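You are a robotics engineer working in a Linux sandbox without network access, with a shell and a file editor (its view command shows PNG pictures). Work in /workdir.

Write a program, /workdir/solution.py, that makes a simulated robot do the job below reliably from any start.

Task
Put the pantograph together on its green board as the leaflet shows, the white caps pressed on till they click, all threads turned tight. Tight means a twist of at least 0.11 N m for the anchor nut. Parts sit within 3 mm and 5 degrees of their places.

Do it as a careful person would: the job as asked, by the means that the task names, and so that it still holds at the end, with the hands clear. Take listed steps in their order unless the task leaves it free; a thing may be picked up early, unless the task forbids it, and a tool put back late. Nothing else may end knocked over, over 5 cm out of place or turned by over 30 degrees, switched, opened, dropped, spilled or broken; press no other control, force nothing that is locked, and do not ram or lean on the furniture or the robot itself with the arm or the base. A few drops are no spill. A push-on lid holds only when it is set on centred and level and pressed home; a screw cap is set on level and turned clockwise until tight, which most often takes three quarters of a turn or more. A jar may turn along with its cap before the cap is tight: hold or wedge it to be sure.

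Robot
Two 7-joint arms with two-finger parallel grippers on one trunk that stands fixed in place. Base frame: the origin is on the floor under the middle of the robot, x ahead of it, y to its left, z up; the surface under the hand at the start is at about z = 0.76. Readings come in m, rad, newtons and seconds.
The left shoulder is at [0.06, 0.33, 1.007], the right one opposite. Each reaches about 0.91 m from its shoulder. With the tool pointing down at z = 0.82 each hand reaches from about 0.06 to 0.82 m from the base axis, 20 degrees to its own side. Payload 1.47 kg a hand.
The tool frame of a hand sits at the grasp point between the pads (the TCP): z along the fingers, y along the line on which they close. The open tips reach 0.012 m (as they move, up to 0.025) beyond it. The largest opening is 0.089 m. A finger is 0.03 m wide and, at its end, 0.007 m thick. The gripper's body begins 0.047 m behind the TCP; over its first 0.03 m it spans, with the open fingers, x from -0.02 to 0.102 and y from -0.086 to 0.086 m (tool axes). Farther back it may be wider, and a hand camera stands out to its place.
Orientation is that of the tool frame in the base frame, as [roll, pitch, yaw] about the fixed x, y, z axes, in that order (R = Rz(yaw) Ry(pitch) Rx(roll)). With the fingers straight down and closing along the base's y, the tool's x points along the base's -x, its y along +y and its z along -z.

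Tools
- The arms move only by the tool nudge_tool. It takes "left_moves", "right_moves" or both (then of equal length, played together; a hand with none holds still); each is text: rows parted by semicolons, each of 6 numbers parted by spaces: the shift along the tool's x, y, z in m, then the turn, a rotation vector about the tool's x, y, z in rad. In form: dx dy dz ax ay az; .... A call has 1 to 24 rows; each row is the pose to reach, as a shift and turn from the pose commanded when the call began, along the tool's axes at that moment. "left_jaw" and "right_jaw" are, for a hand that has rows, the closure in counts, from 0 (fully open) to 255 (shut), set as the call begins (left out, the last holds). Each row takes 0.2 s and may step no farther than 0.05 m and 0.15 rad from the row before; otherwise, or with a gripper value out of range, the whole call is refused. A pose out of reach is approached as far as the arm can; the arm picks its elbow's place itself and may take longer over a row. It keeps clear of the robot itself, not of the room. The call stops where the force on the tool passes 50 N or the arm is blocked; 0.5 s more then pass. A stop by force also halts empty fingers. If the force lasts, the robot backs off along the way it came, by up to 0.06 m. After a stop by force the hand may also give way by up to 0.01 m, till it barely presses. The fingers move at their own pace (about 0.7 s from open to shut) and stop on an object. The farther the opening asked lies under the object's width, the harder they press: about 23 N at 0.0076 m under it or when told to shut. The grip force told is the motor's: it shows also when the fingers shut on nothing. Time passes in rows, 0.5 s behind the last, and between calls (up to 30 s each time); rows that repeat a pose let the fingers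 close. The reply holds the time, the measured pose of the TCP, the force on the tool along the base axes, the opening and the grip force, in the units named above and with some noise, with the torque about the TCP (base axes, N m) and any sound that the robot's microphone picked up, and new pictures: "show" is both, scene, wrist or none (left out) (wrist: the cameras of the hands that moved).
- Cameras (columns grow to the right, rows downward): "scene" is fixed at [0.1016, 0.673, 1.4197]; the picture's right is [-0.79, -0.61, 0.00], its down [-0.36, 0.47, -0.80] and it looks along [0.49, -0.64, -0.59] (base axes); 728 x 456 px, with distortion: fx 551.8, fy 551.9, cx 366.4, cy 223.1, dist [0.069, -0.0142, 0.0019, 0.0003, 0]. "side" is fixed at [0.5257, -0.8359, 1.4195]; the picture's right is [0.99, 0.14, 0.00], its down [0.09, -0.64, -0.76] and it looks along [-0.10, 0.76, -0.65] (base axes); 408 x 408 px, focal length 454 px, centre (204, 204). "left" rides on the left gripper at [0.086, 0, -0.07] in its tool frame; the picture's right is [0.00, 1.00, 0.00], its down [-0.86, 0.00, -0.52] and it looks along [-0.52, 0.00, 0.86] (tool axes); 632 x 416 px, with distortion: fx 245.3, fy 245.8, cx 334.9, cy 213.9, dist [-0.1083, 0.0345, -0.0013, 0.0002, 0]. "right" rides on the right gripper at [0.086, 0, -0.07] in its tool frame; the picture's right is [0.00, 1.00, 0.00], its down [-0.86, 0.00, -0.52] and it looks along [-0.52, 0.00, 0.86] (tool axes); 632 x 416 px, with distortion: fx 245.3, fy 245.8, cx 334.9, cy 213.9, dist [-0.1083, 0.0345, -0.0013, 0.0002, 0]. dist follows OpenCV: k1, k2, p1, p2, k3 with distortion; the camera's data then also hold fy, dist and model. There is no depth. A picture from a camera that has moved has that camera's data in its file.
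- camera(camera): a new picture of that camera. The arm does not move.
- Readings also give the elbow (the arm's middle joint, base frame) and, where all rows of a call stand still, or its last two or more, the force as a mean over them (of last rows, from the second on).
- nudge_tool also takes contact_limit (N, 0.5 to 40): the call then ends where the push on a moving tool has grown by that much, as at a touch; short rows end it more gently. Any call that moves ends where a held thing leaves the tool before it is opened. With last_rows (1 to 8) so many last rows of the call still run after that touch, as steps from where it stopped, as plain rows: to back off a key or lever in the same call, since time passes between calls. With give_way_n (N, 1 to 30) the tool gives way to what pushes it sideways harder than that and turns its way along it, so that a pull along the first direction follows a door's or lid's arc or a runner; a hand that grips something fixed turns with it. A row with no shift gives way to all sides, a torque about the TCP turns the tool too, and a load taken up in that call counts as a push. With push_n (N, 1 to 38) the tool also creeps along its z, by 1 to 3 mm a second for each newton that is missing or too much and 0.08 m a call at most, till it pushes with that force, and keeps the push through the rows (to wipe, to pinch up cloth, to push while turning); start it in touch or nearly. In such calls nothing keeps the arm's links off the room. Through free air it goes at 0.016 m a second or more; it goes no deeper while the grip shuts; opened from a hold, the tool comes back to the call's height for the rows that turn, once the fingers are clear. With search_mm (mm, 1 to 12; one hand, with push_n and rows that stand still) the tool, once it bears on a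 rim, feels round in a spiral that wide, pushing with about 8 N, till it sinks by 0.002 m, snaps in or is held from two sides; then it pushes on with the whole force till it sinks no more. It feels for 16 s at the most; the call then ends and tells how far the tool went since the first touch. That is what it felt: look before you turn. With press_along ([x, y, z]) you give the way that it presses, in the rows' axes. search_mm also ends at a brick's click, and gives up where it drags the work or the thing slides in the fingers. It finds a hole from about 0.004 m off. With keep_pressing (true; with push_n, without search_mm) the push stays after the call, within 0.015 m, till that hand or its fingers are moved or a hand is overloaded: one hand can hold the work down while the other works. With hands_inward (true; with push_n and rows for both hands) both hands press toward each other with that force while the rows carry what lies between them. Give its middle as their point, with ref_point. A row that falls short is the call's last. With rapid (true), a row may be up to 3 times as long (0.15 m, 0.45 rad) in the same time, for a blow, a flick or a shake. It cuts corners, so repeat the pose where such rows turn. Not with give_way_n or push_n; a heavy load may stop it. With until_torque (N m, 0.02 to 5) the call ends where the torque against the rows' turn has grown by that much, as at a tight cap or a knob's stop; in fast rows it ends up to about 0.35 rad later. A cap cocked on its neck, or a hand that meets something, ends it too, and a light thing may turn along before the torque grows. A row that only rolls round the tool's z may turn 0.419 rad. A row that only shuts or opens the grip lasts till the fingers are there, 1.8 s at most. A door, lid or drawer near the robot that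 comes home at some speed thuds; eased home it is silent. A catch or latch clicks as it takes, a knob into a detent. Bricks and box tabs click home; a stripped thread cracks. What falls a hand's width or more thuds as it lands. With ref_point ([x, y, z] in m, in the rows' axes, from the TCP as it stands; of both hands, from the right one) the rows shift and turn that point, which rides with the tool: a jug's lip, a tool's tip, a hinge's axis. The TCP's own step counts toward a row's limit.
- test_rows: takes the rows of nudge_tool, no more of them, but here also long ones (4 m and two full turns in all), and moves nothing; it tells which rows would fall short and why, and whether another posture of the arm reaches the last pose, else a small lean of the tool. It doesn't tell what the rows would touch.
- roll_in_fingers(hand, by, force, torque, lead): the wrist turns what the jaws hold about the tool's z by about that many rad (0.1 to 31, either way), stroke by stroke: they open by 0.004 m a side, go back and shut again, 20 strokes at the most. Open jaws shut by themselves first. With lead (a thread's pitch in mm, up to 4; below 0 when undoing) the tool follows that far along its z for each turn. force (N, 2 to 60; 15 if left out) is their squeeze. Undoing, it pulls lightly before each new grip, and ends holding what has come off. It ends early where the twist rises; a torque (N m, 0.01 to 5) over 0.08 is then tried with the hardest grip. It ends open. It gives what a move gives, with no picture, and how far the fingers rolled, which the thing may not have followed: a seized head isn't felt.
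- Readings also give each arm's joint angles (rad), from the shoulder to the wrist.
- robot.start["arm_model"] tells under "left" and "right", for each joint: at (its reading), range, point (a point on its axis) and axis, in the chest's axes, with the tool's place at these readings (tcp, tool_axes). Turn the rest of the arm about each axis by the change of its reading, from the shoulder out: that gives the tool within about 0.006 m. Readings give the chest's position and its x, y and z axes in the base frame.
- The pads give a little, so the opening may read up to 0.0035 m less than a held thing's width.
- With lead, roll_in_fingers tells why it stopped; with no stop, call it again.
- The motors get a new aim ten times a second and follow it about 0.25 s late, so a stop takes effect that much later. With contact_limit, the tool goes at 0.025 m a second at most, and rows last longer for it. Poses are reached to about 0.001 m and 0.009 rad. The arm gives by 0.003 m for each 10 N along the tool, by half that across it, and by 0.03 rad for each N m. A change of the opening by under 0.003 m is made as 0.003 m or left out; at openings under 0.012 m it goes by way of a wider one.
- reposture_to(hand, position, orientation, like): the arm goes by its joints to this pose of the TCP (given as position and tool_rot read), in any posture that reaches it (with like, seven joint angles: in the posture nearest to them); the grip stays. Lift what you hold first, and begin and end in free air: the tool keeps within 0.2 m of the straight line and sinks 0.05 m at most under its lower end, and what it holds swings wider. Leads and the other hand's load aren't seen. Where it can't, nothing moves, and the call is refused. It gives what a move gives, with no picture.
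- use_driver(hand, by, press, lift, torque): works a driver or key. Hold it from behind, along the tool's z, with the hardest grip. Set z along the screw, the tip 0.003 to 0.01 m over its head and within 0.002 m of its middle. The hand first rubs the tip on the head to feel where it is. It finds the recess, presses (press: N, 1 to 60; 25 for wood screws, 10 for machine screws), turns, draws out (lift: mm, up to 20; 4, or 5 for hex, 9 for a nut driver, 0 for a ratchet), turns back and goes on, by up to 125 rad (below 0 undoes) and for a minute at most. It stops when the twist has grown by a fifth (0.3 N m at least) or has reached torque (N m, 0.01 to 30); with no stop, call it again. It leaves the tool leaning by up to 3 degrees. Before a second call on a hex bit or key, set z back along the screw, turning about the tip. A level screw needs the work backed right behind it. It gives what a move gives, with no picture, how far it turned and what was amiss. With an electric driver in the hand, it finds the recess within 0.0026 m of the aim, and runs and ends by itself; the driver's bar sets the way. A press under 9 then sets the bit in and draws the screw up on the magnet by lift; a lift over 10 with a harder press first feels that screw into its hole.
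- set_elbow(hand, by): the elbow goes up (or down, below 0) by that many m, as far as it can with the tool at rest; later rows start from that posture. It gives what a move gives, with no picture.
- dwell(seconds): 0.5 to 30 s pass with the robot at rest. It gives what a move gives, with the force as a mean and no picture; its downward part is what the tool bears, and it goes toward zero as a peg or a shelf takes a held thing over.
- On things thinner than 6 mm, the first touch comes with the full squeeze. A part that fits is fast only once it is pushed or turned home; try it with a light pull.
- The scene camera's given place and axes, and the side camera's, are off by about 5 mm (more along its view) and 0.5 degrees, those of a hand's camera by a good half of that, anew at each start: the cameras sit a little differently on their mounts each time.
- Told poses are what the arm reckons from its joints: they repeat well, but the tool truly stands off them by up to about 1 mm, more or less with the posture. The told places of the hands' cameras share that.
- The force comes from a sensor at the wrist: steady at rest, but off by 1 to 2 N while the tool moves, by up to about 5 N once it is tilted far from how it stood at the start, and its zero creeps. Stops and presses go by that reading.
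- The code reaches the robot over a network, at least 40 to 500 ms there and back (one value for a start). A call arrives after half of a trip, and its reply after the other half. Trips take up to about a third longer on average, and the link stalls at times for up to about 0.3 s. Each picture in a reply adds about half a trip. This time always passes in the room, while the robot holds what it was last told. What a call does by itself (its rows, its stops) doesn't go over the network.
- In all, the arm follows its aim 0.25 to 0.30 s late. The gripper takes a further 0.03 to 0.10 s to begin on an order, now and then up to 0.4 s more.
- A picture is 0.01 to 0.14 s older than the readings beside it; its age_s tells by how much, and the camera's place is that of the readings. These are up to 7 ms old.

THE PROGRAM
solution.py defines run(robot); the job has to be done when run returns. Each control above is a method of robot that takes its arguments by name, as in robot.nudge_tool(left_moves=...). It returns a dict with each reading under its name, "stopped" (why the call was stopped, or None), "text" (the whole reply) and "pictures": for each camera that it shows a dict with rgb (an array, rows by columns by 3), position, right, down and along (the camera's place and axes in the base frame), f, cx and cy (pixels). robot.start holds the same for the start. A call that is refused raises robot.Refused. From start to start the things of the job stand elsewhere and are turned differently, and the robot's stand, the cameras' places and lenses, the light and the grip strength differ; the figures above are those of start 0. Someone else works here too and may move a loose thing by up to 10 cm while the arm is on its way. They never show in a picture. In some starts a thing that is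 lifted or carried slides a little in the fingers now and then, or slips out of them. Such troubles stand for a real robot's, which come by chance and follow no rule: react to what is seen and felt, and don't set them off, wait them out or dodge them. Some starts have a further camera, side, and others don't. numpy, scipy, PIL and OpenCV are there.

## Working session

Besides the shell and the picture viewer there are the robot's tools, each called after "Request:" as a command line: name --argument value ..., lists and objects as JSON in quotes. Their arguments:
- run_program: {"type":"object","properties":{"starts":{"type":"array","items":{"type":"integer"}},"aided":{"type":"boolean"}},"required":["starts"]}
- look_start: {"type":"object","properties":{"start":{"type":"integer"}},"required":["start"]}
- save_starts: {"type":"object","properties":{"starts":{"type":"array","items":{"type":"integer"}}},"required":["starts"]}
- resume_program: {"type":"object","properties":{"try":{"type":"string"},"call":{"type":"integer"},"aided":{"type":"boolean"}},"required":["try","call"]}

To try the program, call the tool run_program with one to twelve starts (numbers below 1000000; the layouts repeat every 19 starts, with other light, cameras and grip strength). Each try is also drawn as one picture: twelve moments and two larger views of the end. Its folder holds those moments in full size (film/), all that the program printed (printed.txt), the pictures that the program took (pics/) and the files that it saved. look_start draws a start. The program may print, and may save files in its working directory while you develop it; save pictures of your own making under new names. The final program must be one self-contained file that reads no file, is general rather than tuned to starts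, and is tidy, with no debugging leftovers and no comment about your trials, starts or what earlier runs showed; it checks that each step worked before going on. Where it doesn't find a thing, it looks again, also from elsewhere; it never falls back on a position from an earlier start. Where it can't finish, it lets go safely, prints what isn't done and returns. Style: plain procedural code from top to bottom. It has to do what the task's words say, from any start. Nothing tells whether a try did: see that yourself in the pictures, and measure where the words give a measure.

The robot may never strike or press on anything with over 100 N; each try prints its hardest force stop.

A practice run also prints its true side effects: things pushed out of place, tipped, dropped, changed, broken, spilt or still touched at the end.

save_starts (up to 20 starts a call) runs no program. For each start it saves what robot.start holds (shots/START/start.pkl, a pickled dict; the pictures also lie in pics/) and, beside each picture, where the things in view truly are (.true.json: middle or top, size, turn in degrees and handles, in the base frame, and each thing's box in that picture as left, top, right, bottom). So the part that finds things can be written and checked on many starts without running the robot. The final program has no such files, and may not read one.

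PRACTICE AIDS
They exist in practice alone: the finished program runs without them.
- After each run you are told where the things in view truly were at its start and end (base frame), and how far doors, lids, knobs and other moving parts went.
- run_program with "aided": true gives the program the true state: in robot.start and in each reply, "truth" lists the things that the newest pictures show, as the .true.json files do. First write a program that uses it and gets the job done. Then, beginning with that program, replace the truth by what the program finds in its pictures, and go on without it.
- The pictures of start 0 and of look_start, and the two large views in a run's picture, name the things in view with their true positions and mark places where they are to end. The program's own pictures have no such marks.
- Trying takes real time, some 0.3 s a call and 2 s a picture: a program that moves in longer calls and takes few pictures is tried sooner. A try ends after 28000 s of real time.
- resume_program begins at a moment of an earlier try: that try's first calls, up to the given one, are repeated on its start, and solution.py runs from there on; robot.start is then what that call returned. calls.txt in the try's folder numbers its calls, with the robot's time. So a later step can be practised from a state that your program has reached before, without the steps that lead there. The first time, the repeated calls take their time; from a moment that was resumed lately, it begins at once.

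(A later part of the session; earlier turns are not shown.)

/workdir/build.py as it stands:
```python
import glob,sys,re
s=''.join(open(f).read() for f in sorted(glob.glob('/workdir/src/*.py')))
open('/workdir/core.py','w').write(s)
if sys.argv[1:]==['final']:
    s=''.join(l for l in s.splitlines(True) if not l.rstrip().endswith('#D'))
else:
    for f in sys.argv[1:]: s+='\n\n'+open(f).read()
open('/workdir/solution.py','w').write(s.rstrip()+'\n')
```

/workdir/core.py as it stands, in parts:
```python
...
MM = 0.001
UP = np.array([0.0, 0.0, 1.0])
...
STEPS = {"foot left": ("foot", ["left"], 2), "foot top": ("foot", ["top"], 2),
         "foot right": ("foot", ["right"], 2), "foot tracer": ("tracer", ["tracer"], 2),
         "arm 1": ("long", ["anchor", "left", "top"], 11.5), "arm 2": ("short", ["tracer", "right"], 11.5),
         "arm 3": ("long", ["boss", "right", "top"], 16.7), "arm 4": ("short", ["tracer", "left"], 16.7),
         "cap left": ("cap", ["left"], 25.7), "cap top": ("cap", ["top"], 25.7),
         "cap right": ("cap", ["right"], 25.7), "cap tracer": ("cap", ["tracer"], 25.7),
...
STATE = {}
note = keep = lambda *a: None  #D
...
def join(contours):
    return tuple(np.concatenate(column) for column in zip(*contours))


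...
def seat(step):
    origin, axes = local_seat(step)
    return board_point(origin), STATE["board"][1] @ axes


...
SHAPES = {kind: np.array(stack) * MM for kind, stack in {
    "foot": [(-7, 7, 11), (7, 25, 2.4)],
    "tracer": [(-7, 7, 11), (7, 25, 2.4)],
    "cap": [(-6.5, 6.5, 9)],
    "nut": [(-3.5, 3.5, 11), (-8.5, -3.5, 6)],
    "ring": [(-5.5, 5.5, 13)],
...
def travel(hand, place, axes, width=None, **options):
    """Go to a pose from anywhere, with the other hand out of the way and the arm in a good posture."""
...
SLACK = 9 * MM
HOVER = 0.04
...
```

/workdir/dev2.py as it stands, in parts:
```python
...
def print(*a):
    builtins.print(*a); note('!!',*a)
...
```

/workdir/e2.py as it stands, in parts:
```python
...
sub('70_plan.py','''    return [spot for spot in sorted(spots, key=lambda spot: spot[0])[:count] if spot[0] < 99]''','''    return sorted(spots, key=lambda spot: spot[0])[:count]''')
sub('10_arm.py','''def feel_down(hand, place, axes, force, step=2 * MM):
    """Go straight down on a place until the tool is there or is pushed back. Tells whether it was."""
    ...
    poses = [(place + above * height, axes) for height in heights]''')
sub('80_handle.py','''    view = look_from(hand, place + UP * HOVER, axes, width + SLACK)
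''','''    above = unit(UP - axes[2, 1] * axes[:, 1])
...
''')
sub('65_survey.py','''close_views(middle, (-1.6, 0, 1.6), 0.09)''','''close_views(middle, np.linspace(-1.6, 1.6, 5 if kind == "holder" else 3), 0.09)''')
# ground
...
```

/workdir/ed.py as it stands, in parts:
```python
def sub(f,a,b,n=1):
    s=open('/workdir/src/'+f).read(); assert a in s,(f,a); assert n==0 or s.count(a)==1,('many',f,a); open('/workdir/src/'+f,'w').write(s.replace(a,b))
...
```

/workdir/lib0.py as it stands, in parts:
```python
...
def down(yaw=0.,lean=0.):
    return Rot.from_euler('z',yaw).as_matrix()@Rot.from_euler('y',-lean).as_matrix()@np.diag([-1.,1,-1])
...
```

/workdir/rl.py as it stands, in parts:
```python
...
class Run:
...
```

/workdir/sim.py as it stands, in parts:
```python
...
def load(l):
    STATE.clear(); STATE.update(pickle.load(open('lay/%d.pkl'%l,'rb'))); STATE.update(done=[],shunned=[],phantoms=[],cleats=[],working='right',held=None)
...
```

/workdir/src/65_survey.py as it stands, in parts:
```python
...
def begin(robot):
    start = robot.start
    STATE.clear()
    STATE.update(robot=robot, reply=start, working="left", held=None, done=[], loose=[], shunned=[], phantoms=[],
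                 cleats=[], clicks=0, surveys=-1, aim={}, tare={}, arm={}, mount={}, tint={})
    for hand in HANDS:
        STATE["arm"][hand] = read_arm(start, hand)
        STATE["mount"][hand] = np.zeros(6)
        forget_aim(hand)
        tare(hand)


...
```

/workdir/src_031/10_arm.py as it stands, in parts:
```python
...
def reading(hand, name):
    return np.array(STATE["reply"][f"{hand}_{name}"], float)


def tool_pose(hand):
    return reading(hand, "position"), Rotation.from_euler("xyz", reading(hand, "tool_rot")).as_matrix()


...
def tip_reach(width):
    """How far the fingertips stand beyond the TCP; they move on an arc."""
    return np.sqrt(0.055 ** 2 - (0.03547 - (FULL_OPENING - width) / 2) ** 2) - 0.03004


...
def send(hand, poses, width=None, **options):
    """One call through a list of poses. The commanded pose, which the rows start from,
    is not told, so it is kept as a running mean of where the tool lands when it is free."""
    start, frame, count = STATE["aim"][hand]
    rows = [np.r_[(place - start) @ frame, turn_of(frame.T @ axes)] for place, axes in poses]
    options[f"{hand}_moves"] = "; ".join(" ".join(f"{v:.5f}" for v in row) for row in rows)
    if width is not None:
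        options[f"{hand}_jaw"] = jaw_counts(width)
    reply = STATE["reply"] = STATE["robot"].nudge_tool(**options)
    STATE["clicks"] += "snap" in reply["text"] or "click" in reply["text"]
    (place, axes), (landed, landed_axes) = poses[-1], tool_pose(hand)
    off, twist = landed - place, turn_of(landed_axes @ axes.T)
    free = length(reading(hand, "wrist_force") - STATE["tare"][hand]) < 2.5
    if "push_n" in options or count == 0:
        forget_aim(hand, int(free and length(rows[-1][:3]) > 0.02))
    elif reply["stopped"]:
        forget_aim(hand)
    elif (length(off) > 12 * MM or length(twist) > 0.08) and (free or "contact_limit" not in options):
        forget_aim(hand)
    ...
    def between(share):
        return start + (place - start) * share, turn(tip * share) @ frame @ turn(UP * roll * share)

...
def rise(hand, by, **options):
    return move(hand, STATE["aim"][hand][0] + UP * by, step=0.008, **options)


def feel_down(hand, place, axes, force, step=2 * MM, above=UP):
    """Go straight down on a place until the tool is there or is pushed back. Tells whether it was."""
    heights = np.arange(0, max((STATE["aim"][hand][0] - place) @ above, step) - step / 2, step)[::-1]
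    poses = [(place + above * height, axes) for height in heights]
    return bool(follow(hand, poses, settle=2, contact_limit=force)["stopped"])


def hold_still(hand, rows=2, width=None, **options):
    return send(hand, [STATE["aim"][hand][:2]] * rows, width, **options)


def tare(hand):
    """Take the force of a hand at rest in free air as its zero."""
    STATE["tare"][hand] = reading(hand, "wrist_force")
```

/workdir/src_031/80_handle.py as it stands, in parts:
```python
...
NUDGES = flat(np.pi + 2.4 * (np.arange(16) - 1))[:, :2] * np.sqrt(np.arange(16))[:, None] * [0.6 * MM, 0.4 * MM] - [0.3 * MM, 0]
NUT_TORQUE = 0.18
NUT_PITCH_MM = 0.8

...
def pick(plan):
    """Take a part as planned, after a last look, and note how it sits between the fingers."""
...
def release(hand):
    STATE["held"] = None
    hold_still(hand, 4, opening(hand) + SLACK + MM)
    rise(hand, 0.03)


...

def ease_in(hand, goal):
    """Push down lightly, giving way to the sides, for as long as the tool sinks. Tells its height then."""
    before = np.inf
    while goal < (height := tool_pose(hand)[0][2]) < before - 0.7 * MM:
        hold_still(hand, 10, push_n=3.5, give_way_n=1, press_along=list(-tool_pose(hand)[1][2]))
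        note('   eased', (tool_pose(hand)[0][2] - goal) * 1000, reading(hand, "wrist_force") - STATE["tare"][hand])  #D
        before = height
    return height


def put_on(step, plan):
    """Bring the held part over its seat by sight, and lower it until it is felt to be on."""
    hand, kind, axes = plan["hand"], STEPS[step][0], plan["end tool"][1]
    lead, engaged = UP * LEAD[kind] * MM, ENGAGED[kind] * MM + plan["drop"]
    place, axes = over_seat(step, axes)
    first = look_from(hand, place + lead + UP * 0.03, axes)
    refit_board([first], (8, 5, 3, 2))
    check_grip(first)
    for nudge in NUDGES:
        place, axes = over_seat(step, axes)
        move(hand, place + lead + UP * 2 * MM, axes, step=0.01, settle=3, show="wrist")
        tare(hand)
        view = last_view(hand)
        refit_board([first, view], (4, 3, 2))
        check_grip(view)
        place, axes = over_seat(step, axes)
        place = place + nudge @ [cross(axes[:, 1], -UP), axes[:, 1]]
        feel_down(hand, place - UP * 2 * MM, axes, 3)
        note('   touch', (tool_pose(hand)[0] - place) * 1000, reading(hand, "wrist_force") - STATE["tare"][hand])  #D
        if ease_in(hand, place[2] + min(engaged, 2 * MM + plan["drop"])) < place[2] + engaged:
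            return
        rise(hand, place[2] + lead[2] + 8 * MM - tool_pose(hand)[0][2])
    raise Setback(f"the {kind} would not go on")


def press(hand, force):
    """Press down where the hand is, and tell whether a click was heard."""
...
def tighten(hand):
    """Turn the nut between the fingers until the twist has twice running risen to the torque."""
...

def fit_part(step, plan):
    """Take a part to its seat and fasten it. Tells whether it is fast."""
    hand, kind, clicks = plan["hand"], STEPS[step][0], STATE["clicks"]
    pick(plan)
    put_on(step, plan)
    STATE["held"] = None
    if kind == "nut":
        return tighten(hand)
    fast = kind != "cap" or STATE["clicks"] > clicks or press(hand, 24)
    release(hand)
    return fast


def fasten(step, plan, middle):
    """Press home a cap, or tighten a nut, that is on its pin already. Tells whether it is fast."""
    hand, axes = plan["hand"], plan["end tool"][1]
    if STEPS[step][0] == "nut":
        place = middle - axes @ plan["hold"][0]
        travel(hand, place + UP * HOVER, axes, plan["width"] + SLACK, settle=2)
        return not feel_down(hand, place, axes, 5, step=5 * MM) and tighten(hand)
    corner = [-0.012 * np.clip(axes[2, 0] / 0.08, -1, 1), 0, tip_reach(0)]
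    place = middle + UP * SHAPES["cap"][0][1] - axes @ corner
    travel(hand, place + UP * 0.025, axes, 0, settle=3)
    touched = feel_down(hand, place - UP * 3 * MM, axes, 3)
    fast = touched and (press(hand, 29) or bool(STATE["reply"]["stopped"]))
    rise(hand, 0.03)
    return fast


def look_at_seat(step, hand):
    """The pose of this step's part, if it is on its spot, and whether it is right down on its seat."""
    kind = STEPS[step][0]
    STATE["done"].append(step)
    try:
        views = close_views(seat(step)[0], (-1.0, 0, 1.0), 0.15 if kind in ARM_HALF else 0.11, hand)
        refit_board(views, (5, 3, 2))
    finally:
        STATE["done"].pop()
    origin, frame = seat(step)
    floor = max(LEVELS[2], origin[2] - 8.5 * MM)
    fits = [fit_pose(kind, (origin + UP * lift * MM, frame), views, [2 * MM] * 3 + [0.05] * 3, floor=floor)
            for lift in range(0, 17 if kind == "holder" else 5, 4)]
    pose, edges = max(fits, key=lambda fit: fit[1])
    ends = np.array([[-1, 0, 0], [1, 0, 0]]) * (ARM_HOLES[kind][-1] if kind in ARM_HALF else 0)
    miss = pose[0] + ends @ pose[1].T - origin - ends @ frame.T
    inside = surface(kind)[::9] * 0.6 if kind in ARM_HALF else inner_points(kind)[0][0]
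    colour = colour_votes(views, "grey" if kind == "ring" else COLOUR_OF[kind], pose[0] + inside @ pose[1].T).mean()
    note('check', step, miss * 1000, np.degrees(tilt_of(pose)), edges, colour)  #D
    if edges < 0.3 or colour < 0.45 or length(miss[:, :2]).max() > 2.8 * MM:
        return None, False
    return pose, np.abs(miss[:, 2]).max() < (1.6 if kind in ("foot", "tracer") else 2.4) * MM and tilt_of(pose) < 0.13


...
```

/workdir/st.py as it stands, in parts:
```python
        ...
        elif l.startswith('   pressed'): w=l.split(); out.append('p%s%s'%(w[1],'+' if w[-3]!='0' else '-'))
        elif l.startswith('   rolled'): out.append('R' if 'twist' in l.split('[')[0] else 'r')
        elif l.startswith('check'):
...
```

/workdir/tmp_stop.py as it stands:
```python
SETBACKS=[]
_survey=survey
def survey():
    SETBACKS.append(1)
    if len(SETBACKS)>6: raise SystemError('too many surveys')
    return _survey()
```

```bash
cd /workdir; python3 - <<'EOF'
from rl import *
R=Run(32,64)
for n in range(160,180):
    r=R.RAW[n-1]
    T=[t for t in r['truth'] if t['name'] in('pivot cap','tracer foot')  and abs(t['centre'][0]-0.499)<0.01]
    print(n,r['call'],[(t['name'][:6],t['centre']) for t in T])
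print(R.RAW[170]['truth'][3])
print([ (i+1,[l for l in c[2]['text'].split('\n') if 'heard' in l]) for i,c in enumerate(R.CALLS) if 'heard' in c[2]['text']])
print(R.RAW[-1]['truth'])
EOF
```

```text
160 275 [('tracer', [0.499, -0.067, 0.783])]
161 276 [('tracer', [0.499, -0.067, 0.783])]
162 278 [('tracer', [0.499, -0.067, 0.783])]
163 281 [('tracer', [0.499, -0.067, 0.783]), ('pivot ', [0.498, -0.068, 0.842])]
164 282 [('tracer', [0.499, -0.067, 0.783]), ('pivot ', [0.499, -0.068, 0.812])]
165 287 [('tracer', [0.499, -0.067, 0.783]), ('pivot ', [0.499, -0.067, 0.799])]
166 288 [('tracer', [0.499, -0.067, 0.783]), ('pivot ', [0.499, -0.067, 0.799])]
167 289 [('tracer', [0.499, -0.067, 0.783]), ('pivot ', [0.499, -0.067, 0.799])]
168 294 [('tracer', [0.499, -0.067, 0.783]), ('pivot ', [0.499, -0.067, 0.799])]
169 295 [('tracer', [0.499, -0.067, 0.783]), ('pivot ', [0.499, -0.067, 0.799])]
170 296 [('tracer', [0.499, -0.067, 0.783]), ('pivot ', [0.499, -0.067, 0.799])]
171 297 [('tracer', [0.499, -0.067, 0.783]), ('pivot ', [0.499, -0.067, 0.799])]
172 298 [('tracer', [0.499, -0.067, 0.783]), ('pivot ', [0.499, -0.067, 0.799])]
173 299 [('tracer', [0.499, -0.067, 0.783]), ('pivot ', [0.499, -0.067, 0.799])]
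174 300 [('tracer', [0.499, -0.067, 0.783]), ('pivot ', [0.499, -0.067, 0.799])]
175 302 [('tracer', [0.499, -0.067, 0.783]), ('pivot ', [0.499, -0.067, 0.799])]
176 305 [('tracer', [0.499, -0.067, 0.783]), ('pivot ', [0.499, -0.067, 0.799])]
177 306 [('tracer', [0.499, -0.067, 0.783]), ('pivot ', [0.499, -0.067, 0.799])]
178 315 [('tracer', [0.499, -0.067, 0.783]), ('pivot ', [0.499, -0.067, 0.799])]
179 316 [('tracer', [0.499, -0.067, 0.783]), ('pivot ', [0.499, -0.067, 0.799])]
{'name': 'pivot foot', 'centre': [0.659, -0.073, 0.783], 'size': [0.022, 0.022, 0.032], 'yaw': -179.0, 'tilt': 0, 'foot_top_z': [0.767, 0.799]}
[(222, ['heard: snap']), (237, ['heard: snap']), (254, ['heard: snap']), (291, ['heard: snap'])]
[{'name': 'setting board', 'centre': [0.575, -0.07, 0.778], 'size': [0.32, 0.22, 0.037], 'yaw': -92.0, 'tilt': 0, 'foot_top_z': [0.76, 0.797]}, {'name': 'pivot foot', 'centre': [0.58, -0.006, 0.783], 'size': [0.022, 0.022, 0.032], 'yaw': 86.0, 'tilt': 0, 'foot_top_z': [0.767, 0.799]}, {'name': 'pivot foot', 'centre': [0.576, -0.135, 0.783], 'size': [0.022, 0.022, 0.032], 'yaw': -155.0, 'tilt': 0, 'foot_top_z': [0.767, 0.799]}, {'name': 'pivot foot', 'centre': [0.658, -0.073, 0.783], 'size': [0.022, 0.022, 0.032], 'yaw': -179.0, 'tilt': 0, 'foot_top_z': [0.767, 0.799]}, {'name': 'tracer foot', 'centre': [0.499, -0.067, 0.783], 'size': [0.022, 0.022, 0.032], 'yaw': -25.0, 'tilt': 0, 'foot_top_z': [0.767, 0.799]}, {'name': 'long arm', 'centre': [0.575, -0.136, 0.788], 'size': [0.226, 0.016, 0.005], 'yaw': -143.0, 'tilt': 0, 'foot_top_z': [0.786, 0.791]}, {'name': 'long arm', 'centre': [0.581, -0.006, 0.783], 'size': [0.226, 0.016, 0.005], 'yaw': -41.0, 'tilt': 0, 'foot_top_z': [0.781, 0.786]}, {'name': 'short arm', 'centre': [0.538, -0.101, 0.783], 'size': [0.123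, 0.016, 0.005], 'yaw': -41.0, 'tilt': 0, 'foot_top_z': [0.781, 0.786]}, {'name': 'short arm', 'centre': [0.54, -0.036, 0.788], 'size': [0.123, 0.016, 0.005], 'yaw': 37.0, 'tilt': 0, 'foot_top_z': [0.786, 0.791]}, {'name': 'lead holder', 'centre': [0.493, -0.197, 0.798], 'size': [0.014, 0.014, 0.048], 'yaw': 176.0, 'tilt': 0, 'foot_top_z': [0.774, 0.822]}, {'name': 'ring weight', 'centre': [0.494, -0.197, 0.813], 'size': [0.026, 0.026, 0.011], 'yaw': 128.0, 'tilt': 0, 'foot_top_z': [0.807, 0.818]}, {'name': 'pivot cap', 'centre': [0.576, -0.135, 0.798], 'size': [0.018, 0.018, 0.013], 'yaw': -150.0, 'tilt': 0, 'foot_top_z': [0.791, 0.804]}, {'name': 'pivot cap', 'centre': [0.658, -0.073, 0.798], 'size': [0.018, 0.018, 0.013], 'yaw': -2.0, 'tilt': 0, 'foot_top_z': [0.791, 0.804]}, {'name': 'pivot cap', 'centre': [0.499, -0.067, 0.799], 'size': [0.018, 0.018, 0.013], 'yaw': -175.0, 'tilt': 0, 'foot_top_z': [0.793, 0.806]}, {'name': 'pivot cap', 'centre': [0.58, -0.006, 0.798], 'size': [0.018, 0.018, 0.013], 'yaw': 53.0, 'tilt': 0, 'foot_top_z': [0.791, 0.804]}, {'name': 'anchor nut', 'centre': [0.503, 0.063, 0.792], 'size': [0.022, 0.022, 0.012], 'yaw': 105.0, 'tilt': 0, 'foot_top_z': [0.786, 0.798]}]
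```

```bash
cd /workdir; for d in runs/0*; do echo "$(basename $d | cut -c1-3) $(grep -A9 '^def press' $d/solution.py 2>/dev/null | md5sum | cut -c1-6)"; done | uniq | uniq -f1; for r in 014 018 022 026; do d=$(ls -d runs/${r}_* | head -1); echo == $d; grep -A12 '^def press' $d/solution.py; done; grep -h "pressed" runs/0[12][0-9]_*/notes.txt runs/0[12][0-9]_*/printed.txt 2>/dev/null | cut -c1-80 | head -60
```

```text
002 d41d8c
025 6643dd
030 abfd86
== runs/014_start25
== runs/018_start25
== runs/022_start39
== runs/026_start25
def press(hand, force):
    """Press down where the hand is, and tell whether a click was heard."""
    clicks, (place, axes) = STATE["clicks"], tool_pose(hand)
    feel_down(hand, place - UP * 0.018, axes, force, step=MM)
    note('   pressed', force, (tool_pose(hand)[0] - place) * 1000, STATE["clicks"] - clicks)  #D
    return STATE["clicks"] > clicks


def tighten(hand):
    """Turn the nut between the fingers until the twist has twice running risen to the torque."""
    STATE["held"], firm = None, 0
    for _ in range(9):
        reply = STATE["robot"].roll_in_fingers(hand=hand, by=12, lead=NUT_PITCH_MM, torque=NUT_TORQUE)
   pressed 20 [2.3 1.2 -1.7] 0 #128 c235
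   pressed 26 [0.9 0.8 0.5] 0 #147 c267
   pressed 20 [1.1 1.3 -0.5] 0 #158 c287
   pressed 20 [2.0 2.1 -1.7] 1 #179 c324
   pressed 20 [2.0 1.6 -3.7] 1 #243 c479
   pressed 20 [0.5 0.8 -1.2] 1 #148 c243
   pressed 20 [0.5 0.5 -1.2] 1 #158 c260
   pressed 20 [0.8 0.9 -1.3] 1 #174 c293
   pressed 20 [1.0 -0.6 -1.6] 1 #198 c330
   pressed 20 [2.0 1.8 -1.1] 1 #156 c256
   pressed 20 [0.6 0.4 -1.2] 1 #166 c274
   pressed 20 [0.9 0.1 -2.2] 1 #176 c291
   pressed 20 [0.7 0.6 -1.0] 1 #186 c308
   pressed 20 [1.3 0.8 -0.3] 0 #119 c204
   pressed 26 [2.5 1.0 -1.2] 1 #122 c212
   pressed 20 [0.6 0.5 -1.0] 1 #132 c229
   pressed 20 [1.2 -0.9 -1.6] 1 #142 c248
   pressed 20 [1.0 0.4 -1.1] 1 #152 c266
   pressed 20 [1.9 0.9 -0.9] 0 #119 c201
   pressed 26 [1.5 1.0 -0.6] 1 #122 c209
   pressed 20 [0.5 0.7 -2.3] 1 #137 c238
   pressed 20 [2.3 0.6 -3.0] 1 #150 c268
   pressed 20 [1.0 0.4 -3.2] 1 #160 c286
   pressed 20 [1.3 1.1 -2.2] 1 #128 c231
   pressed 20 [1.3 1.0 -1.9] 1 #138 c250
   pressed 20 [1.5 0.2 -0.5] 0 #149 c271
   pressed 26 [0.7 0.0 -1.4] 1 #152 c279
   pressed 20 [1.0 0.7 -1.1] 0 #162 c296
   pressed 26 [1.4 0.7 -1.3] 1 #165 c304
```

```bash
cd /workdir; cat > solution.py <<'EOF'
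import numpy as np
def show(tag,r):
    t=[l for l in r['text'].split('\n') if l.startswith(('heard','stopped'))]
    print(tag,r['time_s'],np.round(np.array(r['right_position'])*1000,1),r['right_wrist_force'],r['right_ft_torque'],[x[:60] for x in t])
def run(robot):
    show('start',robot.start)
    still=';'.join(['0 0 0 0 0 0']*8)
    for f in (6,10,14,18,22,26,30):
        r=robot.nudge_tool(right_moves=still,push_n=f); show('push %d'%f,r)
    r=robot.nudge_tool(right_moves='0 0 -0.004 0 0 0;0 0 -0.008 0 0 0;0 0 -0.008 0 0 0'); show('up',r)
    r=robot.nudge_tool(right_moves=still,right_jaw=150); show('open',r)
    r=robot.nudge_tool(right_moves='0 0 -0.02 0 0 0'); show('up',r)
EOF
```

```text
(no output)
```

Request:
resume_program --try "032_start64" --call 283 --aided true

```text
start 64: the program ran to its end; ended at 960 s after 10 calls; force stops 0; side effects: none; picture: runs/033_start64/film.png
truly, at the start (base frame, m): setting board middle [0.575, -0.07, 0.778], turned -92.0 degrees; pivot foot middle [0.442, -0.366, 0.782], turned 56.0 degrees; pivot foot middle [0.53, -0.439, 0.782], turned -178.0 degrees; pivot foot middle [0.489, -0.41, 0.782], turned -178.0 degrees; tracer foot middle [0.639, -0.483, 0.778], turned -79.0 degrees; long arm middle [0.575, 0.285, 0.776], turned 0.0 degrees; long arm middle [0.575, 0.235, 0.776], turned 0.0 degrees; short arm middle [0.575, 0.185, 0.776], turned 0.0 degrees; short arm middle [0.575, 0.135, 0.776], turned 0.0 degrees; lead holder middle [0.59, -0.306, 0.773], turned 27.0 degrees; ring weight middle [0.54, -0.35, 0.771], turned 107.0 degrees; pivot cap middle [0.55, -0.306, 0.772], turned -108.0 degrees; pivot cap middle [0.722, -0.345, 0.766], turned -56.0 degrees; pivot cap middle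 [0.689, -0.478, 0.769], turned 67.0 degrees; pivot cap middle [0.629, -0.279, 0.772], turned 32.0 degrees; anchor nut middle [0.663, -0.373, 0.772], turned 59.0 degrees
truly, at the end (base frame, m): setting board middle [0.576, -0.07, 0.778], turned -92.0 degrees; pivot foot middle [0.582, -0.005, 0.783], turned 87.0 degrees; pivot foot middle [0.577, -0.135, 0.783], turned -155.0 degrees; pivot foot middle [0.659, -0.073, 0.783], turned -179.0 degrees; tracer foot middle [0.499, -0.067, 0.783], turned -26.0 degrees; long arm middle [0.577, -0.136, 0.789], turned -143.0 degrees; long arm middle [0.582, -0.005, 0.783], turned -41.0 degrees; short arm middle [0.539, -0.101, 0.783], turned -41.0 degrees; short arm middle [0.541, -0.035, 0.788], turned 37.0 degrees; lead holder middle [0.59, -0.306, 0.773], turned 27.0 degrees; ring weight middle [0.54, -0.35, 0.771], turned 107.0 degrees; pivot cap middle [0.577, -0.135, 0.798], turned -151.0 degrees; pivot cap middle [0.659, -0.073, 0.798], turned -2.0 degrees; pivot cap middle [0.499, -0.067, 0.798], turned -173.0 degrees; pivot cap middle [0.582, -0.005, 0.798], turned 54.0 degrees; anchor nut middle [0.663, -0.373, 0.772], turned 59.0 degrees
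start 939.0 [499.2 -67.2 816.9] [0.3, 0.0, 0.5] [-0.02, 0.1, -0.01] ['stopped in row 9 (right hand): the force on the tool changed']
push 6 941.2 [500.  -66.5 816.5] [-1.7, -0.3, 5.8] [0.01, 0.12, -0.02] []
push 10 943.4 [499.9 -66.4 816.4] [-1.7, -0.8, 8.6] [0.01, 0.12, -0.03] []
push 14 945.6 [500.1 -66.3 816.2] [-4.1, -2.4, 14.3] [0.0, 0.18, -0.02] []
push 18 947.8 [500.2 -66.1 816.1] [-5.7, -3.4, 18.0] [-0.03, 0.21, -0.01] []
push 22 950.0 [500.4 -66.  816. ] [-7.7, -4.8, 22.2] [-0.04, 0.25, -0.01] []
push 26 952.2 [500.6 -66.  815.8] [-9.3, -5.8, 25.7] [-0.02, 0.26, 0.01] []
push 30 954.4 [500.3 -66.1 815.1] [-13.0, -8.1, 30.1] [0.15, 0.16, -0.04] ['heard: snap']
up 955.5 [500.2 -66.2 815.3] [-6.1, -3.7, 14.7] [0.22, -0.01, -0.05] []
open 958.9 [500.1 -66.4 816.1] [0.5, -0.2, -0.1] [0.03, 0.08, 0.0] []
up 959.7 [499.8 -66.9 827.1] [0.3, -0.1, -0.2] [0.01, 0.06, -0.01] []
```

```bash
cd /workdir; sed -i "s/push_n=f)/push_n=f,give_way_n=1.5)/; s/r\['right_ft_torque'\],/r['right_ft_torque'],r['right_tool_rot'],/" solution.py; cat solution.py
```

```text
import numpy as np
def show(tag,r):
    t=[l for l in r['text'].split('\n') if l.startswith(('heard','stopped'))]
    print(tag,r['time_s'],np.round(np.array(r['right_position'])*1000,1),r['right_wrist_force'],r['right_ft_torque'],r['right_tool_rot'],[x[:60] for x in t])
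def run(robot):
    show('start',robot.start)
    still=';'.join(['0 0 0 0 0 0']*8)
    for f in (6,10,14,18,22,26,30):
        r=robot.nudge_tool(right_moves=still,push_n=f,give_way_n=1.5); show('push %d'%f,r)
    r=robot.nudge_tool(right_moves='0 0 -0.004 0 0 0;0 0 -0.008 0 0 0;0 0 -0.008 0 0 0'); show('up',r)
    r=robot.nudge_tool(right_moves=still,right_jaw=150); show('open',r)
    r=robot.nudge_tool(right_moves='0 0 -0.02 0 0 0'); show('up',r)
```

Request:
resume_program --try "032_start64" --call 283

```text
start 64: the program ran to its end; ended at 960 s after 10 calls; force stops 0; side effects: none; picture: runs/034_start64/film.png
truly, at the start (base frame, m): setting board middle [0.575, -0.07, 0.778], turned -92.0 degrees; pivot foot middle [0.442, -0.366, 0.782], turned 56.0 degrees; pivot foot middle [0.53, -0.439, 0.782], turned -178.0 degrees; pivot foot middle [0.489, -0.41, 0.782], turned -178.0 degrees; tracer foot middle [0.639, -0.483, 0.778], turned -79.0 degrees; long arm middle [0.575, 0.285, 0.776], turned 0.0 degrees; long arm middle [0.575, 0.235, 0.776], turned 0.0 degrees; short arm middle [0.575, 0.185, 0.776], turned 0.0 degrees; short arm middle [0.575, 0.135, 0.776], turned 0.0 degrees; lead holder middle [0.59, -0.306, 0.773], turned 27.0 degrees; ring weight middle [0.54, -0.35, 0.771], turned 107.0 degrees; pivot cap middle [0.55, -0.306, 0.772], turned -108.0 degrees; pivot cap middle [0.722, -0.345, 0.766], turned -56.0 degrees; pivot cap middle [0.689, -0.478, 0.769], turned 67.0 degrees; pivot cap middle [0.629, -0.279, 0.772], turned 32.0 degrees; anchor nut middle [0.663, -0.373, 0.772], turned 59.0 degrees
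truly, at the end (base frame, m): setting board middle [0.575, -0.07, 0.778], turned -92.0 degrees; pivot foot middle [0.58, -0.005, 0.783], turned 87.0 degrees; pivot foot middle [0.576, -0.135, 0.783], turned -155.0 degrees; pivot foot middle [0.658, -0.073, 0.783], turned -179.0 degrees; tracer foot middle [0.498, -0.068, 0.783], turned -25.0 degrees; long arm middle [0.576, -0.136, 0.789], turned -143.0 degrees; long arm middle [0.58, -0.006, 0.783], turned -41.0 degrees; short arm middle [0.537, -0.102, 0.783], turned -41.0 degrees; short arm middle [0.539, -0.036, 0.788], turned 37.0 degrees; lead holder middle [0.59, -0.306, 0.773], turned 27.0 degrees; ring weight middle [0.54, -0.35, 0.771], turned 107.0 degrees; pivot cap middle [0.576, -0.135, 0.798], turned -151.0 degrees; pivot cap middle [0.658, -0.073, 0.798], turned -2.0 degrees; pivot cap middle [0.498, -0.068, 0.798], turned -172.0 degrees; pivot cap middle [0.58, -0.005, 0.798], turned 54.0 degrees; anchor nut middle [0.663, -0.373, 0.772], turned 59.0 degrees
start 939.0 [499.2 -67.2 816.9] [0.3, 0.0, 0.5] [-0.02, 0.1, -0.01] [3.138, 0.021, 0.524] ['stopped in row 9 (right hand): the force on the tool changed']
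push 6 941.2 [499.5 -66.9 816.5] [-0.7, -0.1, 6.3] [0.01, 0.09, -0.01] [3.138, 0.016, 0.524] []
push 10 943.4 [499.6 -67.  816.1] [-0.5, 0.2, 9.1] [0.03, 0.11, -0.02] [3.138, 0.012, 0.524] []
push 14 945.6 [499.4 -66.8 816. ] [0.1, -0.5, 13.4] [0.01, 0.08, -0.02] [3.138, 0.007, 0.522] []
push 18 947.8 [499.2 -66.9 815.8] [0.4, 0.1, 17.6] [0.02, 0.06, -0.01] [3.138, 0.002, 0.523] []
push 22 950.0 [498.6 -67.1 815.1] [-2.6, -1.7, 23.5] [0.11, 0.04, -0.02] [-3.14, -0.009, 0.52] ['heard: snap']
push 26 952.2 [498.2 -67.1 815.1] [0.7, -0.3, 24.7] [0.1, -0.04, -0.04] [3.142, -0.016, 0.52] []
push 30 954.4 [498.1 -67.2 815.1] [0.7, 0.1, 29.0] [0.09, -0.01, -0.02] [3.142, -0.019, 0.52] []
up 955.5 [497.4 -67.8 815.1] [4.1, 2.8, 16.9] [0.2, -0.13, -0.02] [-3.14, -0.018, 0.522] []
open 958.8 [497.3 -68.  815.7] [0.4, 0.0, 0.1] [-0.01, 0.07, 0.0] [-3.138, -0.019, 0.522] []
up 959.6 [489.3 -72.  822.1] [0.8, 0.1, -0.3] [-0.02, 0.12, 0.0] [-3.14, 0.012, 0.522] []
```

```bash
cd /workdir; cat > solution.py <<'EOF'
import numpy as np
def show(tag,r):
    t=[l for l in r['text'].split('\n') if l.startswith(('heard','stopped'))]
    print(tag,r['time_s'],np.round(np.array(r['right_position'])*1000,1),r['right_wrist_force'],r['right_ft_torque'],r['right_tool_rot'],[x[:60] for x in t])
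def run(robot):
    show('start',robot.start)
    still=';'.join(['0 0 0 0 0 0']*6)
    for f in (9,16,23,30,23,16,9,2,2):
        r=robot.nudge_tool(right_moves=still,push_n=f,give_way_n=1.5); show('push %d'%f,r)
    r=robot.nudge_tool(right_moves=still,right_jaw=150); show('open',r)
    r=robot.nudge_tool(right_moves='0 0 -0.02 0 0 0;0 0 -0.02 0 0 0;0 0 -0.02 0 0 0'); show('up',r)
EOF
```

```text
(no output)
```

Request:
resume_program --try "032_start64" --call 283

```text
start 64: the program ran to its end; ended at 958 s after 11 calls; force stops 0; side effects: none; picture: runs/035_start64/film.png
truly, at the start (base frame, m): setting board middle [0.575, -0.07, 0.778], turned -92.0 degrees; pivot foot middle [0.442, -0.366, 0.782], turned 56.0 degrees; pivot foot middle [0.53, -0.439, 0.782], turned -178.0 degrees; pivot foot middle [0.489, -0.41, 0.782], turned -178.0 degrees; tracer foot middle [0.639, -0.483, 0.778], turned -79.0 degrees; long arm middle [0.575, 0.285, 0.776], turned 0.0 degrees; long arm middle [0.575, 0.235, 0.776], turned 0.0 degrees; short arm middle [0.575, 0.185, 0.776], turned 0.0 degrees; short arm middle [0.575, 0.135, 0.776], turned 0.0 degrees; lead holder middle [0.59, -0.306, 0.773], turned 27.0 degrees; ring weight middle [0.54, -0.35, 0.771], turned 107.0 degrees; pivot cap middle [0.55, -0.306, 0.772], turned -108.0 degrees; pivot cap middle [0.722, -0.345, 0.766], turned -56.0 degrees; pivot cap middle [0.689, -0.478, 0.769], turned 67.0 degrees; pivot cap middle [0.629, -0.279, 0.772], turned 32.0 degrees; anchor nut middle [0.663, -0.373, 0.772], turned 59.0 degrees
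truly, at the end (base frame, m): setting board middle [0.575, -0.07, 0.778], turned -92.0 degrees; pivot foot middle [0.58, -0.006, 0.783], turned 86.0 degrees; pivot foot middle [0.576, -0.135, 0.783], turned -155.0 degrees; pivot foot middle [0.658, -0.074, 0.783], turned -178.0 degrees; tracer foot middle [0.498, -0.068, 0.783], turned -25.0 degrees; long arm middle [0.576, -0.136, 0.789], turned -143.0 degrees; long arm middle [0.58, -0.006, 0.783], turned -41.0 degrees; short arm middle [0.537, -0.102, 0.783], turned -41.0 degrees; short arm middle [0.539, -0.037, 0.788], turned 37.0 degrees; lead holder middle [0.59, -0.306, 0.773], turned 27.0 degrees; ring weight middle [0.54, -0.35, 0.771], turned 107.0 degrees; pivot cap middle [0.576, -0.135, 0.798], turned -151.0 degrees; pivot cap middle [0.658, -0.074, 0.798], turned -2.0 degrees; pivot cap middle [0.498, -0.068, 0.799], turned -173.0 degrees; pivot cap middle [0.58, -0.006, 0.798], turned 53.0 degrees; anchor nut middle [0.663, -0.373, 0.772], turned 59.0 degrees
start 939.0 [499.2 -67.2 816.9] [0.3, 0.0, 0.5] [-0.02, 0.1, -0.01] [3.138, 0.021, 0.524] ['stopped in row 9 (right hand): the force on the tool changed']
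push 9 940.8 [499.4 -66.7 816.4] [-0.4, -0.5, 8.0] [0.01, 0.08, -0.02] [3.138, 0.014, 0.524] []
push 16 942.6 [499.3 -67.  815.9] [-0.4, 0.4, 14.7] [0.01, 0.05, -0.01] [3.138, 0.005, 0.524] []
push 23 944.4 [498.7 -67.2 815. ] [-1.4, -0.1, 22.8] [0.08, 0.03, -0.05] [-3.138, -0.012, 0.522] ['heard: snap']
push 30 946.2 [498.5 -67.3 815. ] [-0.9, -0.1, 30.0] [0.08, 0.07, -0.04] [-3.14, -0.018, 0.522] []
push 23 948.0 [497.9 -67.4 815.1] [2.3, 0.6, 22.7] [0.1, 0.0, -0.03] [-3.14, -0.016, 0.522] []
push 16 949.8 [497.5 -67.7 815.2] [1.6, 0.5, 17.1] [0.1, -0.03, -0.03] [-3.14, -0.011, 0.522] []
push 9 951.6 [497.6 -67.7 815.4] [2.0, 0.9, 9.6] [0.16, -0.08, -0.02] [-3.138, -0.005, 0.522] []
push 2 953.4 [497.  -68.5 817. ] [2.4, 1.2, 2.7] [0.02, -0.02, 0.0] [3.141, 0.007, 0.522] ['heard: pop']
push 2 955.2 [497.1 -68.8 817.2] [2.1, 2.0, 2.3] [0.02, -0.02, 0.0] [-3.14, 0.01, 0.522] []
open 957.2 [495.7 -68.9 815.6] [0.5, 0.0, -0.1] [0.0, 0.07, 0.0] [3.136, 0.014, 0.522] []
up 958.4 [495.7 -68.6 835.4] [0.4, 0.1, -0.3] [-0.02, 0.07, -0.01] [3.14, 0.017, 0.523] []
```

```bash
cd /workdir; cat > solution.py <<'EOF'
import numpy as np
def show(tag,r):
    t=[l for l in r['text'].split('\n') if l.startswith(('heard','stopped'))]
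    print(tag,r['time_s'],np.round(np.array(r['right_position'])*1000,1),r['right_wrist_force'],r['right_ft_torque'],r['right_tool_rot'],[x[:60] for x in t])
def run(robot):
    show('start',robot.start)
    still=';'.join(['0 0 0 0 0 0']*6)
    r=robot.nudge_tool(right_moves=';'.join('0 0 %.4f 0 0 0'%(0.002*k) for k in range(1,12)),contact_limit=3); show('near',r)
    for k in range(6):
        r=robot.nudge_tool(right_moves='0 0 0.0005 0 0 0;0 0 0.001 0 0 0;0 0 0.001 0 0 0;0 0 0.001 0 0 0'); show('creep',r)
    for f in (9,16,23,30,20,10,2):
        r=robot.nudge_tool(right_moves=still,push_n=f,give_way_n=1.5); show('push %d'%f,r)
    r=robot.nudge_tool(right_moves='0 0 -0.02 0 0 0;0 0 -0.02 0 0 0;0 0 -0.02 0 0 0'); show('up',r)
EOF
```

```text
(no output)
```

Request:
resume_program --try "032_start64" --call 290

```text
start 64: the program ran to its end; ended at 985 s after 15 calls; force stops 0; side effects: none; picture: runs/036_start64/film.png
truly, at the start (base frame, m): setting board middle [0.575, -0.07, 0.778], turned -92.0 degrees; pivot foot middle [0.442, -0.366, 0.782], turned 56.0 degrees; pivot foot middle [0.53, -0.439, 0.782], turned -178.0 degrees; pivot foot middle [0.489, -0.41, 0.782], turned -178.0 degrees; tracer foot middle [0.639, -0.483, 0.778], turned -79.0 degrees; long arm middle [0.575, 0.285, 0.776], turned 0.0 degrees; long arm middle [0.575, 0.235, 0.776], turned 0.0 degrees; short arm middle [0.575, 0.185, 0.776], turned 0.0 degrees; short arm middle [0.575, 0.135, 0.776], turned 0.0 degrees; lead holder middle [0.59, -0.306, 0.773], turned 27.0 degrees; ring weight middle [0.54, -0.35, 0.771], turned 107.0 degrees; pivot cap middle [0.55, -0.306, 0.772], turned -108.0 degrees; pivot cap middle [0.722, -0.345, 0.766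], turned -56.0 degrees; pivot cap middle [0.689, -0.478, 0.769], turned 67.0 degrees; pivot cap middle [0.629, -0.279, 0.772], turned 32.0 degrees; anchor nut middle [0.663, -0.373, 0.772], turned 59.0 degrees
truly, at the end (base frame, m): setting board middle [0.575, -0.07, 0.778], turned -92.0 degrees; pivot foot middle [0.58, -0.006, 0.783], turned 87.0 degrees; pivot foot middle [0.577, -0.135, 0.783], turned -155.0 degrees; pivot foot middle [0.659, -0.073, 0.783], turned -179.0 degrees; long arm middle [0.576, -0.136, 0.789], turned -143.0 degrees; long arm middle [0.581, -0.006, 0.783], turned -41.0 degrees; short arm middle [0.537, -0.102, 0.783], turned -41.0 degrees; short arm middle [0.539, -0.037, 0.788], turned 37.0 degrees; lead holder middle [0.59, -0.306, 0.773], turned 27.0 degrees; ring weight middle [0.54, -0.35, 0.771], turned 107.0 degrees; pivot cap middle [0.577, -0.135, 0.798], turned -151.0 degrees; pivot cap middle [0.659, -0.073, 0.798], turned -2.0 degrees; pivot cap middle [0.498, -0.068, 0.798], turned -175.0 degrees; pivot cap middle [0.58, -0.006, 0.798], turned 54.0 degrees; anchor nut middle [0.663, -0.373, 0.772], turned 59.0 degrees; parts board middle [0.575, 0.21, 0.767], turned -90.0 degrees
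start 960.4 [499.1 -67.4 854.9] [0.1, 0.0, 0.2] [-0.01, 0.01, -0.01] [-3.142, -0.002, 0.524] []
near 963.1 [498.8 -67.6 832.7] [0.4, -0.1, 0.2] [0.01, 0.05, 0.0] [-3.142, -0.002, 0.524] []
creep 964.5 [498.5 -67.5 831.9] [0.2, 0.2, 0.1] [-0.03, 0.03, 0.0] [-3.142, -0.002, 0.524] []
creep 966.0 [498.6 -67.4 830.8] [0.1, 0.1, -0.3] [-0.02, 0.02, 0.0] [-3.142, -0.002, 0.524] []
creep 967.3 [498.7 -67.4 830.3] [0.4, -0.3, 1.0] [0.05, 0.04, 0.0] [-3.142, -0.002, 0.524] []
creep 968.7 [498.9 -67.5 830.5] [0.3, -0.4, 2.6] [0.06, 0.06, 0.0] [-3.142, -0.002, 0.524] []
creep 970.1 [499.1 -67.3 830.4] [-0.1, -0.6, 4.0] [0.04, 0.07, 0.0] [-3.142, -0.002, 0.524] []
creep 971.5 [499.4 -67.1 830.3] [-0.9, -1.1, 6.0] [0.02, 0.12, 0.0] [-3.142, -0.002, 0.524] []
push 9 973.3 [499.3 -67.1 829.9] [-1.3, -0.9, 9.1] [-0.02, 0.14, 0.0] [-3.142, -0.004, 0.524] []
push 16 975.1 [499.2 -67.1 828.8] [-1.9, -1.3, 14.9] [-0.06, 0.16, 0.0] [-3.142, 0.0, 0.524] ['heard: snap']
push 23 976.9 [498.8 -67.2 828.6] [-1.0, -1.0, 22.9] [0.02, 0.09, -0.01] [3.141, -0.005, 0.525] []
push 30 978.6 [498.5 -67.1 828.2] [-1.0, -1.1, 29.0] [-0.03, 0.12, -0.01] [3.14, -0.012, 0.526] []
push 20 980.4 [497.9 -67.5 828.3] [1.2, -0.2, 22.7] [0.07, 0.03, -0.01] [3.138, -0.004, 0.526] []
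push 10 982.2 [497.5 -68.1 828.7] [1.5, 0.4, 10.7] [0.05, -0.01, -0.01] [3.14, -0.007, 0.525] []
push 2 984.0 [495.6 -68.9 829.1] [0.9, -0.1, 2.7] [0.04, 0.05, -0.01] [3.138, 0.004, 0.525] []
up 985.2 [494.5 -69.4 848.3] [0.5, -0.1, -0.2] [0.03, 0.07, -0.01] [3.138, 0.005, 0.525] []
```

```bash
cd /workdir; grep -h "^check cap" runs/03[0-2]_*/notes.txt | sed 's/.*\[\[\(.*\)\] \[.*/\1/' | awk '{print $3}' | sort -n | uniq -c | tr '\n' ';'; echo; python3 - <<'EOF'
from rl import *
import collections
C=collections.Counter()
for d in sorted(glob.glob('runs/03[0-2]_*')):
    if not os.path.exists(d+'/log.pkl'): continue
    CALLS=pickle.load(open(d+'/log.pkl','rb'))[3]
    for n,a,r,aim in CALLS:
        for l in r['text'].split('\n'):
            if l.startswith('heard'): C[(n,l,r.get('heard') and str(r.get('heard')))]+=1
print(C)
EOF
```

```text
      3 -0.3;      5 -0.2;      3 -0.1;      2 -0.0;      7 0.0;      8 0.1;      9 0.2;     10 0.3;     13 0.4;      9 0.5;      3 0.6;      2 0.7;      1 0.8;      2 0.9;      1 1.0;      1 1.2;      1 1.3;      1 1.4;      2 1.6;      1 1.7;      2 1.8;      1 1.9;
Counter({('nudge_tool', 'heard: snap', 'snap'): 76, ('nudge_tool', 'heard: thud', 'thud'): 1})
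```

```bash
cd /workdir; python3 - <<'EOF'
from ed import *
sub('10_arm.py','''    STATE["clicks"] += "snap" in reply["text"] or "click" in reply["text"]
''','''    heard = str(reply.get("heard"))
    STATE["clicked"] = (STATE["clicked"] or "snap" in heard or "click" in heard) and "pop" not in heard
''')
sub('65_survey.py','clicks=0','clicked=False')
between('80_handle.py','def ease_in','def put_on','''def push_down(hand, force, rows):
    """Push straight down. The arm bends aside under load, so the hand gives way to the sides."""
    hold_still(hand, rows, push_n=force, give_way_n=1, press_along=list(-tool_pose(hand)[1][2]))
    note('   pushed', force, tool_pose(hand)[0] * 1000, reading(hand, "wrist_force") - STATE["tare"][hand], STATE["clicked"])  #D


def ease_in(hand, goal):
    """Push lightly for as long as the tool sinks towards this height. Tells its height then."""
    before = np.inf
    while goal < (height := tool_pose(hand)[0][2]) < before - 0.7 * MM:
        push_down(hand, 3.5, 10)
        before = height
    return height


''')
between('80_handle.py','def press(','def tighten','''def press(hand):
    """Push harder step by step until a click is heard, then ease off the same way."""
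    for count, force in enumerate(CAP_FORCES):
        push_down(hand, force, 6)
        if STATE["clicked"]:
            break
    for force in (*CAP_FORCES[:count][::-1], 2):
        push_down(hand, force, 6)


''')
between('80_handle.py','def fit_part','def look_at_seat','''def fasten(step, plan, middle):
    """Tighten a nut, or press home a cap with the shut fingertips, that is on its pin. Tells whether it is fast."""
    hand, axes = plan["hand"], plan["end tool"][1]
    if STEPS[step][0] == "nut":
        place = middle - axes @ plan["hold"][0]
        travel(hand, place + UP * HOVER, axes, plan["width"] + SLACK, settle=2)
        return not feel_down(hand, place, axes, 5, step=5 * MM) and tighten(hand)
    corner = [-0.012 * np.clip(axes[2, 0] / 0.08, -1, 1), 0, tip_reach(0)]
    place = middle + UP * SHAPES["cap"][0][1] - axes @ corner
    travel(hand, place + UP * 0.012, axes, 0, settle=5)
    tare(hand)
    if feel_down(hand, place - UP * 4 * MM, axes, 3, step=MM):
        press(hand)
    rise(hand, 0.03)
    return STATE["clicked"]


def fit_part(step, plan):
    """Take a part to its seat and fasten it. Tells whether it is fast."""
    hand, kind = plan["hand"], STEPS[step][0]
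    pick(plan)
    STATE["clicked"] = False
    put_on(step, plan)
    STATE["held"] = None
    if kind == "nut":
        return tighten(hand)
    release(hand)
    return kind != "cap" or fasten(step, plan, seat(step)[0] + UP * CAP_TRAVEL)


''')
sub('80_handle.py','''NUT_TORQUE = 0.18
''','''CAP_FORCES = (9, 16, 23, 30)
CAP_TRAVEL = 1.5 * MM
NUT_TORQUE = 0.18
''')
EOF
grep -n "look_at_seat" -A8 src/90_run.py
```

```text
40:                pose, seated = look_at_seat(step, fitting["hand"])
41-                if seated and (fast or kind not in ("cap", "nut")):
42-                    return True
43-                if pose and kind in ("cap", "nut"):
44-                    upset, fast = False, fasten(step, fitting, pose[0])
45-                    continue
46-                if pose and spots == ["boss"]:
47-                    set_down(step, {"kind": kind, "pose": (pose[0], np.eye(3))})
48-                elif not upset:
```

```bash
cd /workdir; python3 - <<'EOF'
s=open('st.py').read()
s=s.replace("""        elif l.startswith('   rolled')""","""        elif l.startswith('   pushed') and l.split()[1] not in('3.50','2'):
            w=l.split()
            if w[-3]=='True' and not (out and out[-1].startswith('P')): out.append('P'+w[1])
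        elif l.startswith('   rolled')""")
open('st.py','w').write(s)
EOF
python3 build.py dev2.py tmp_stop.py; python3 -m pyflakes core.py 2>&1 | head
```

```text
python3.13: No module named pyflakes
```

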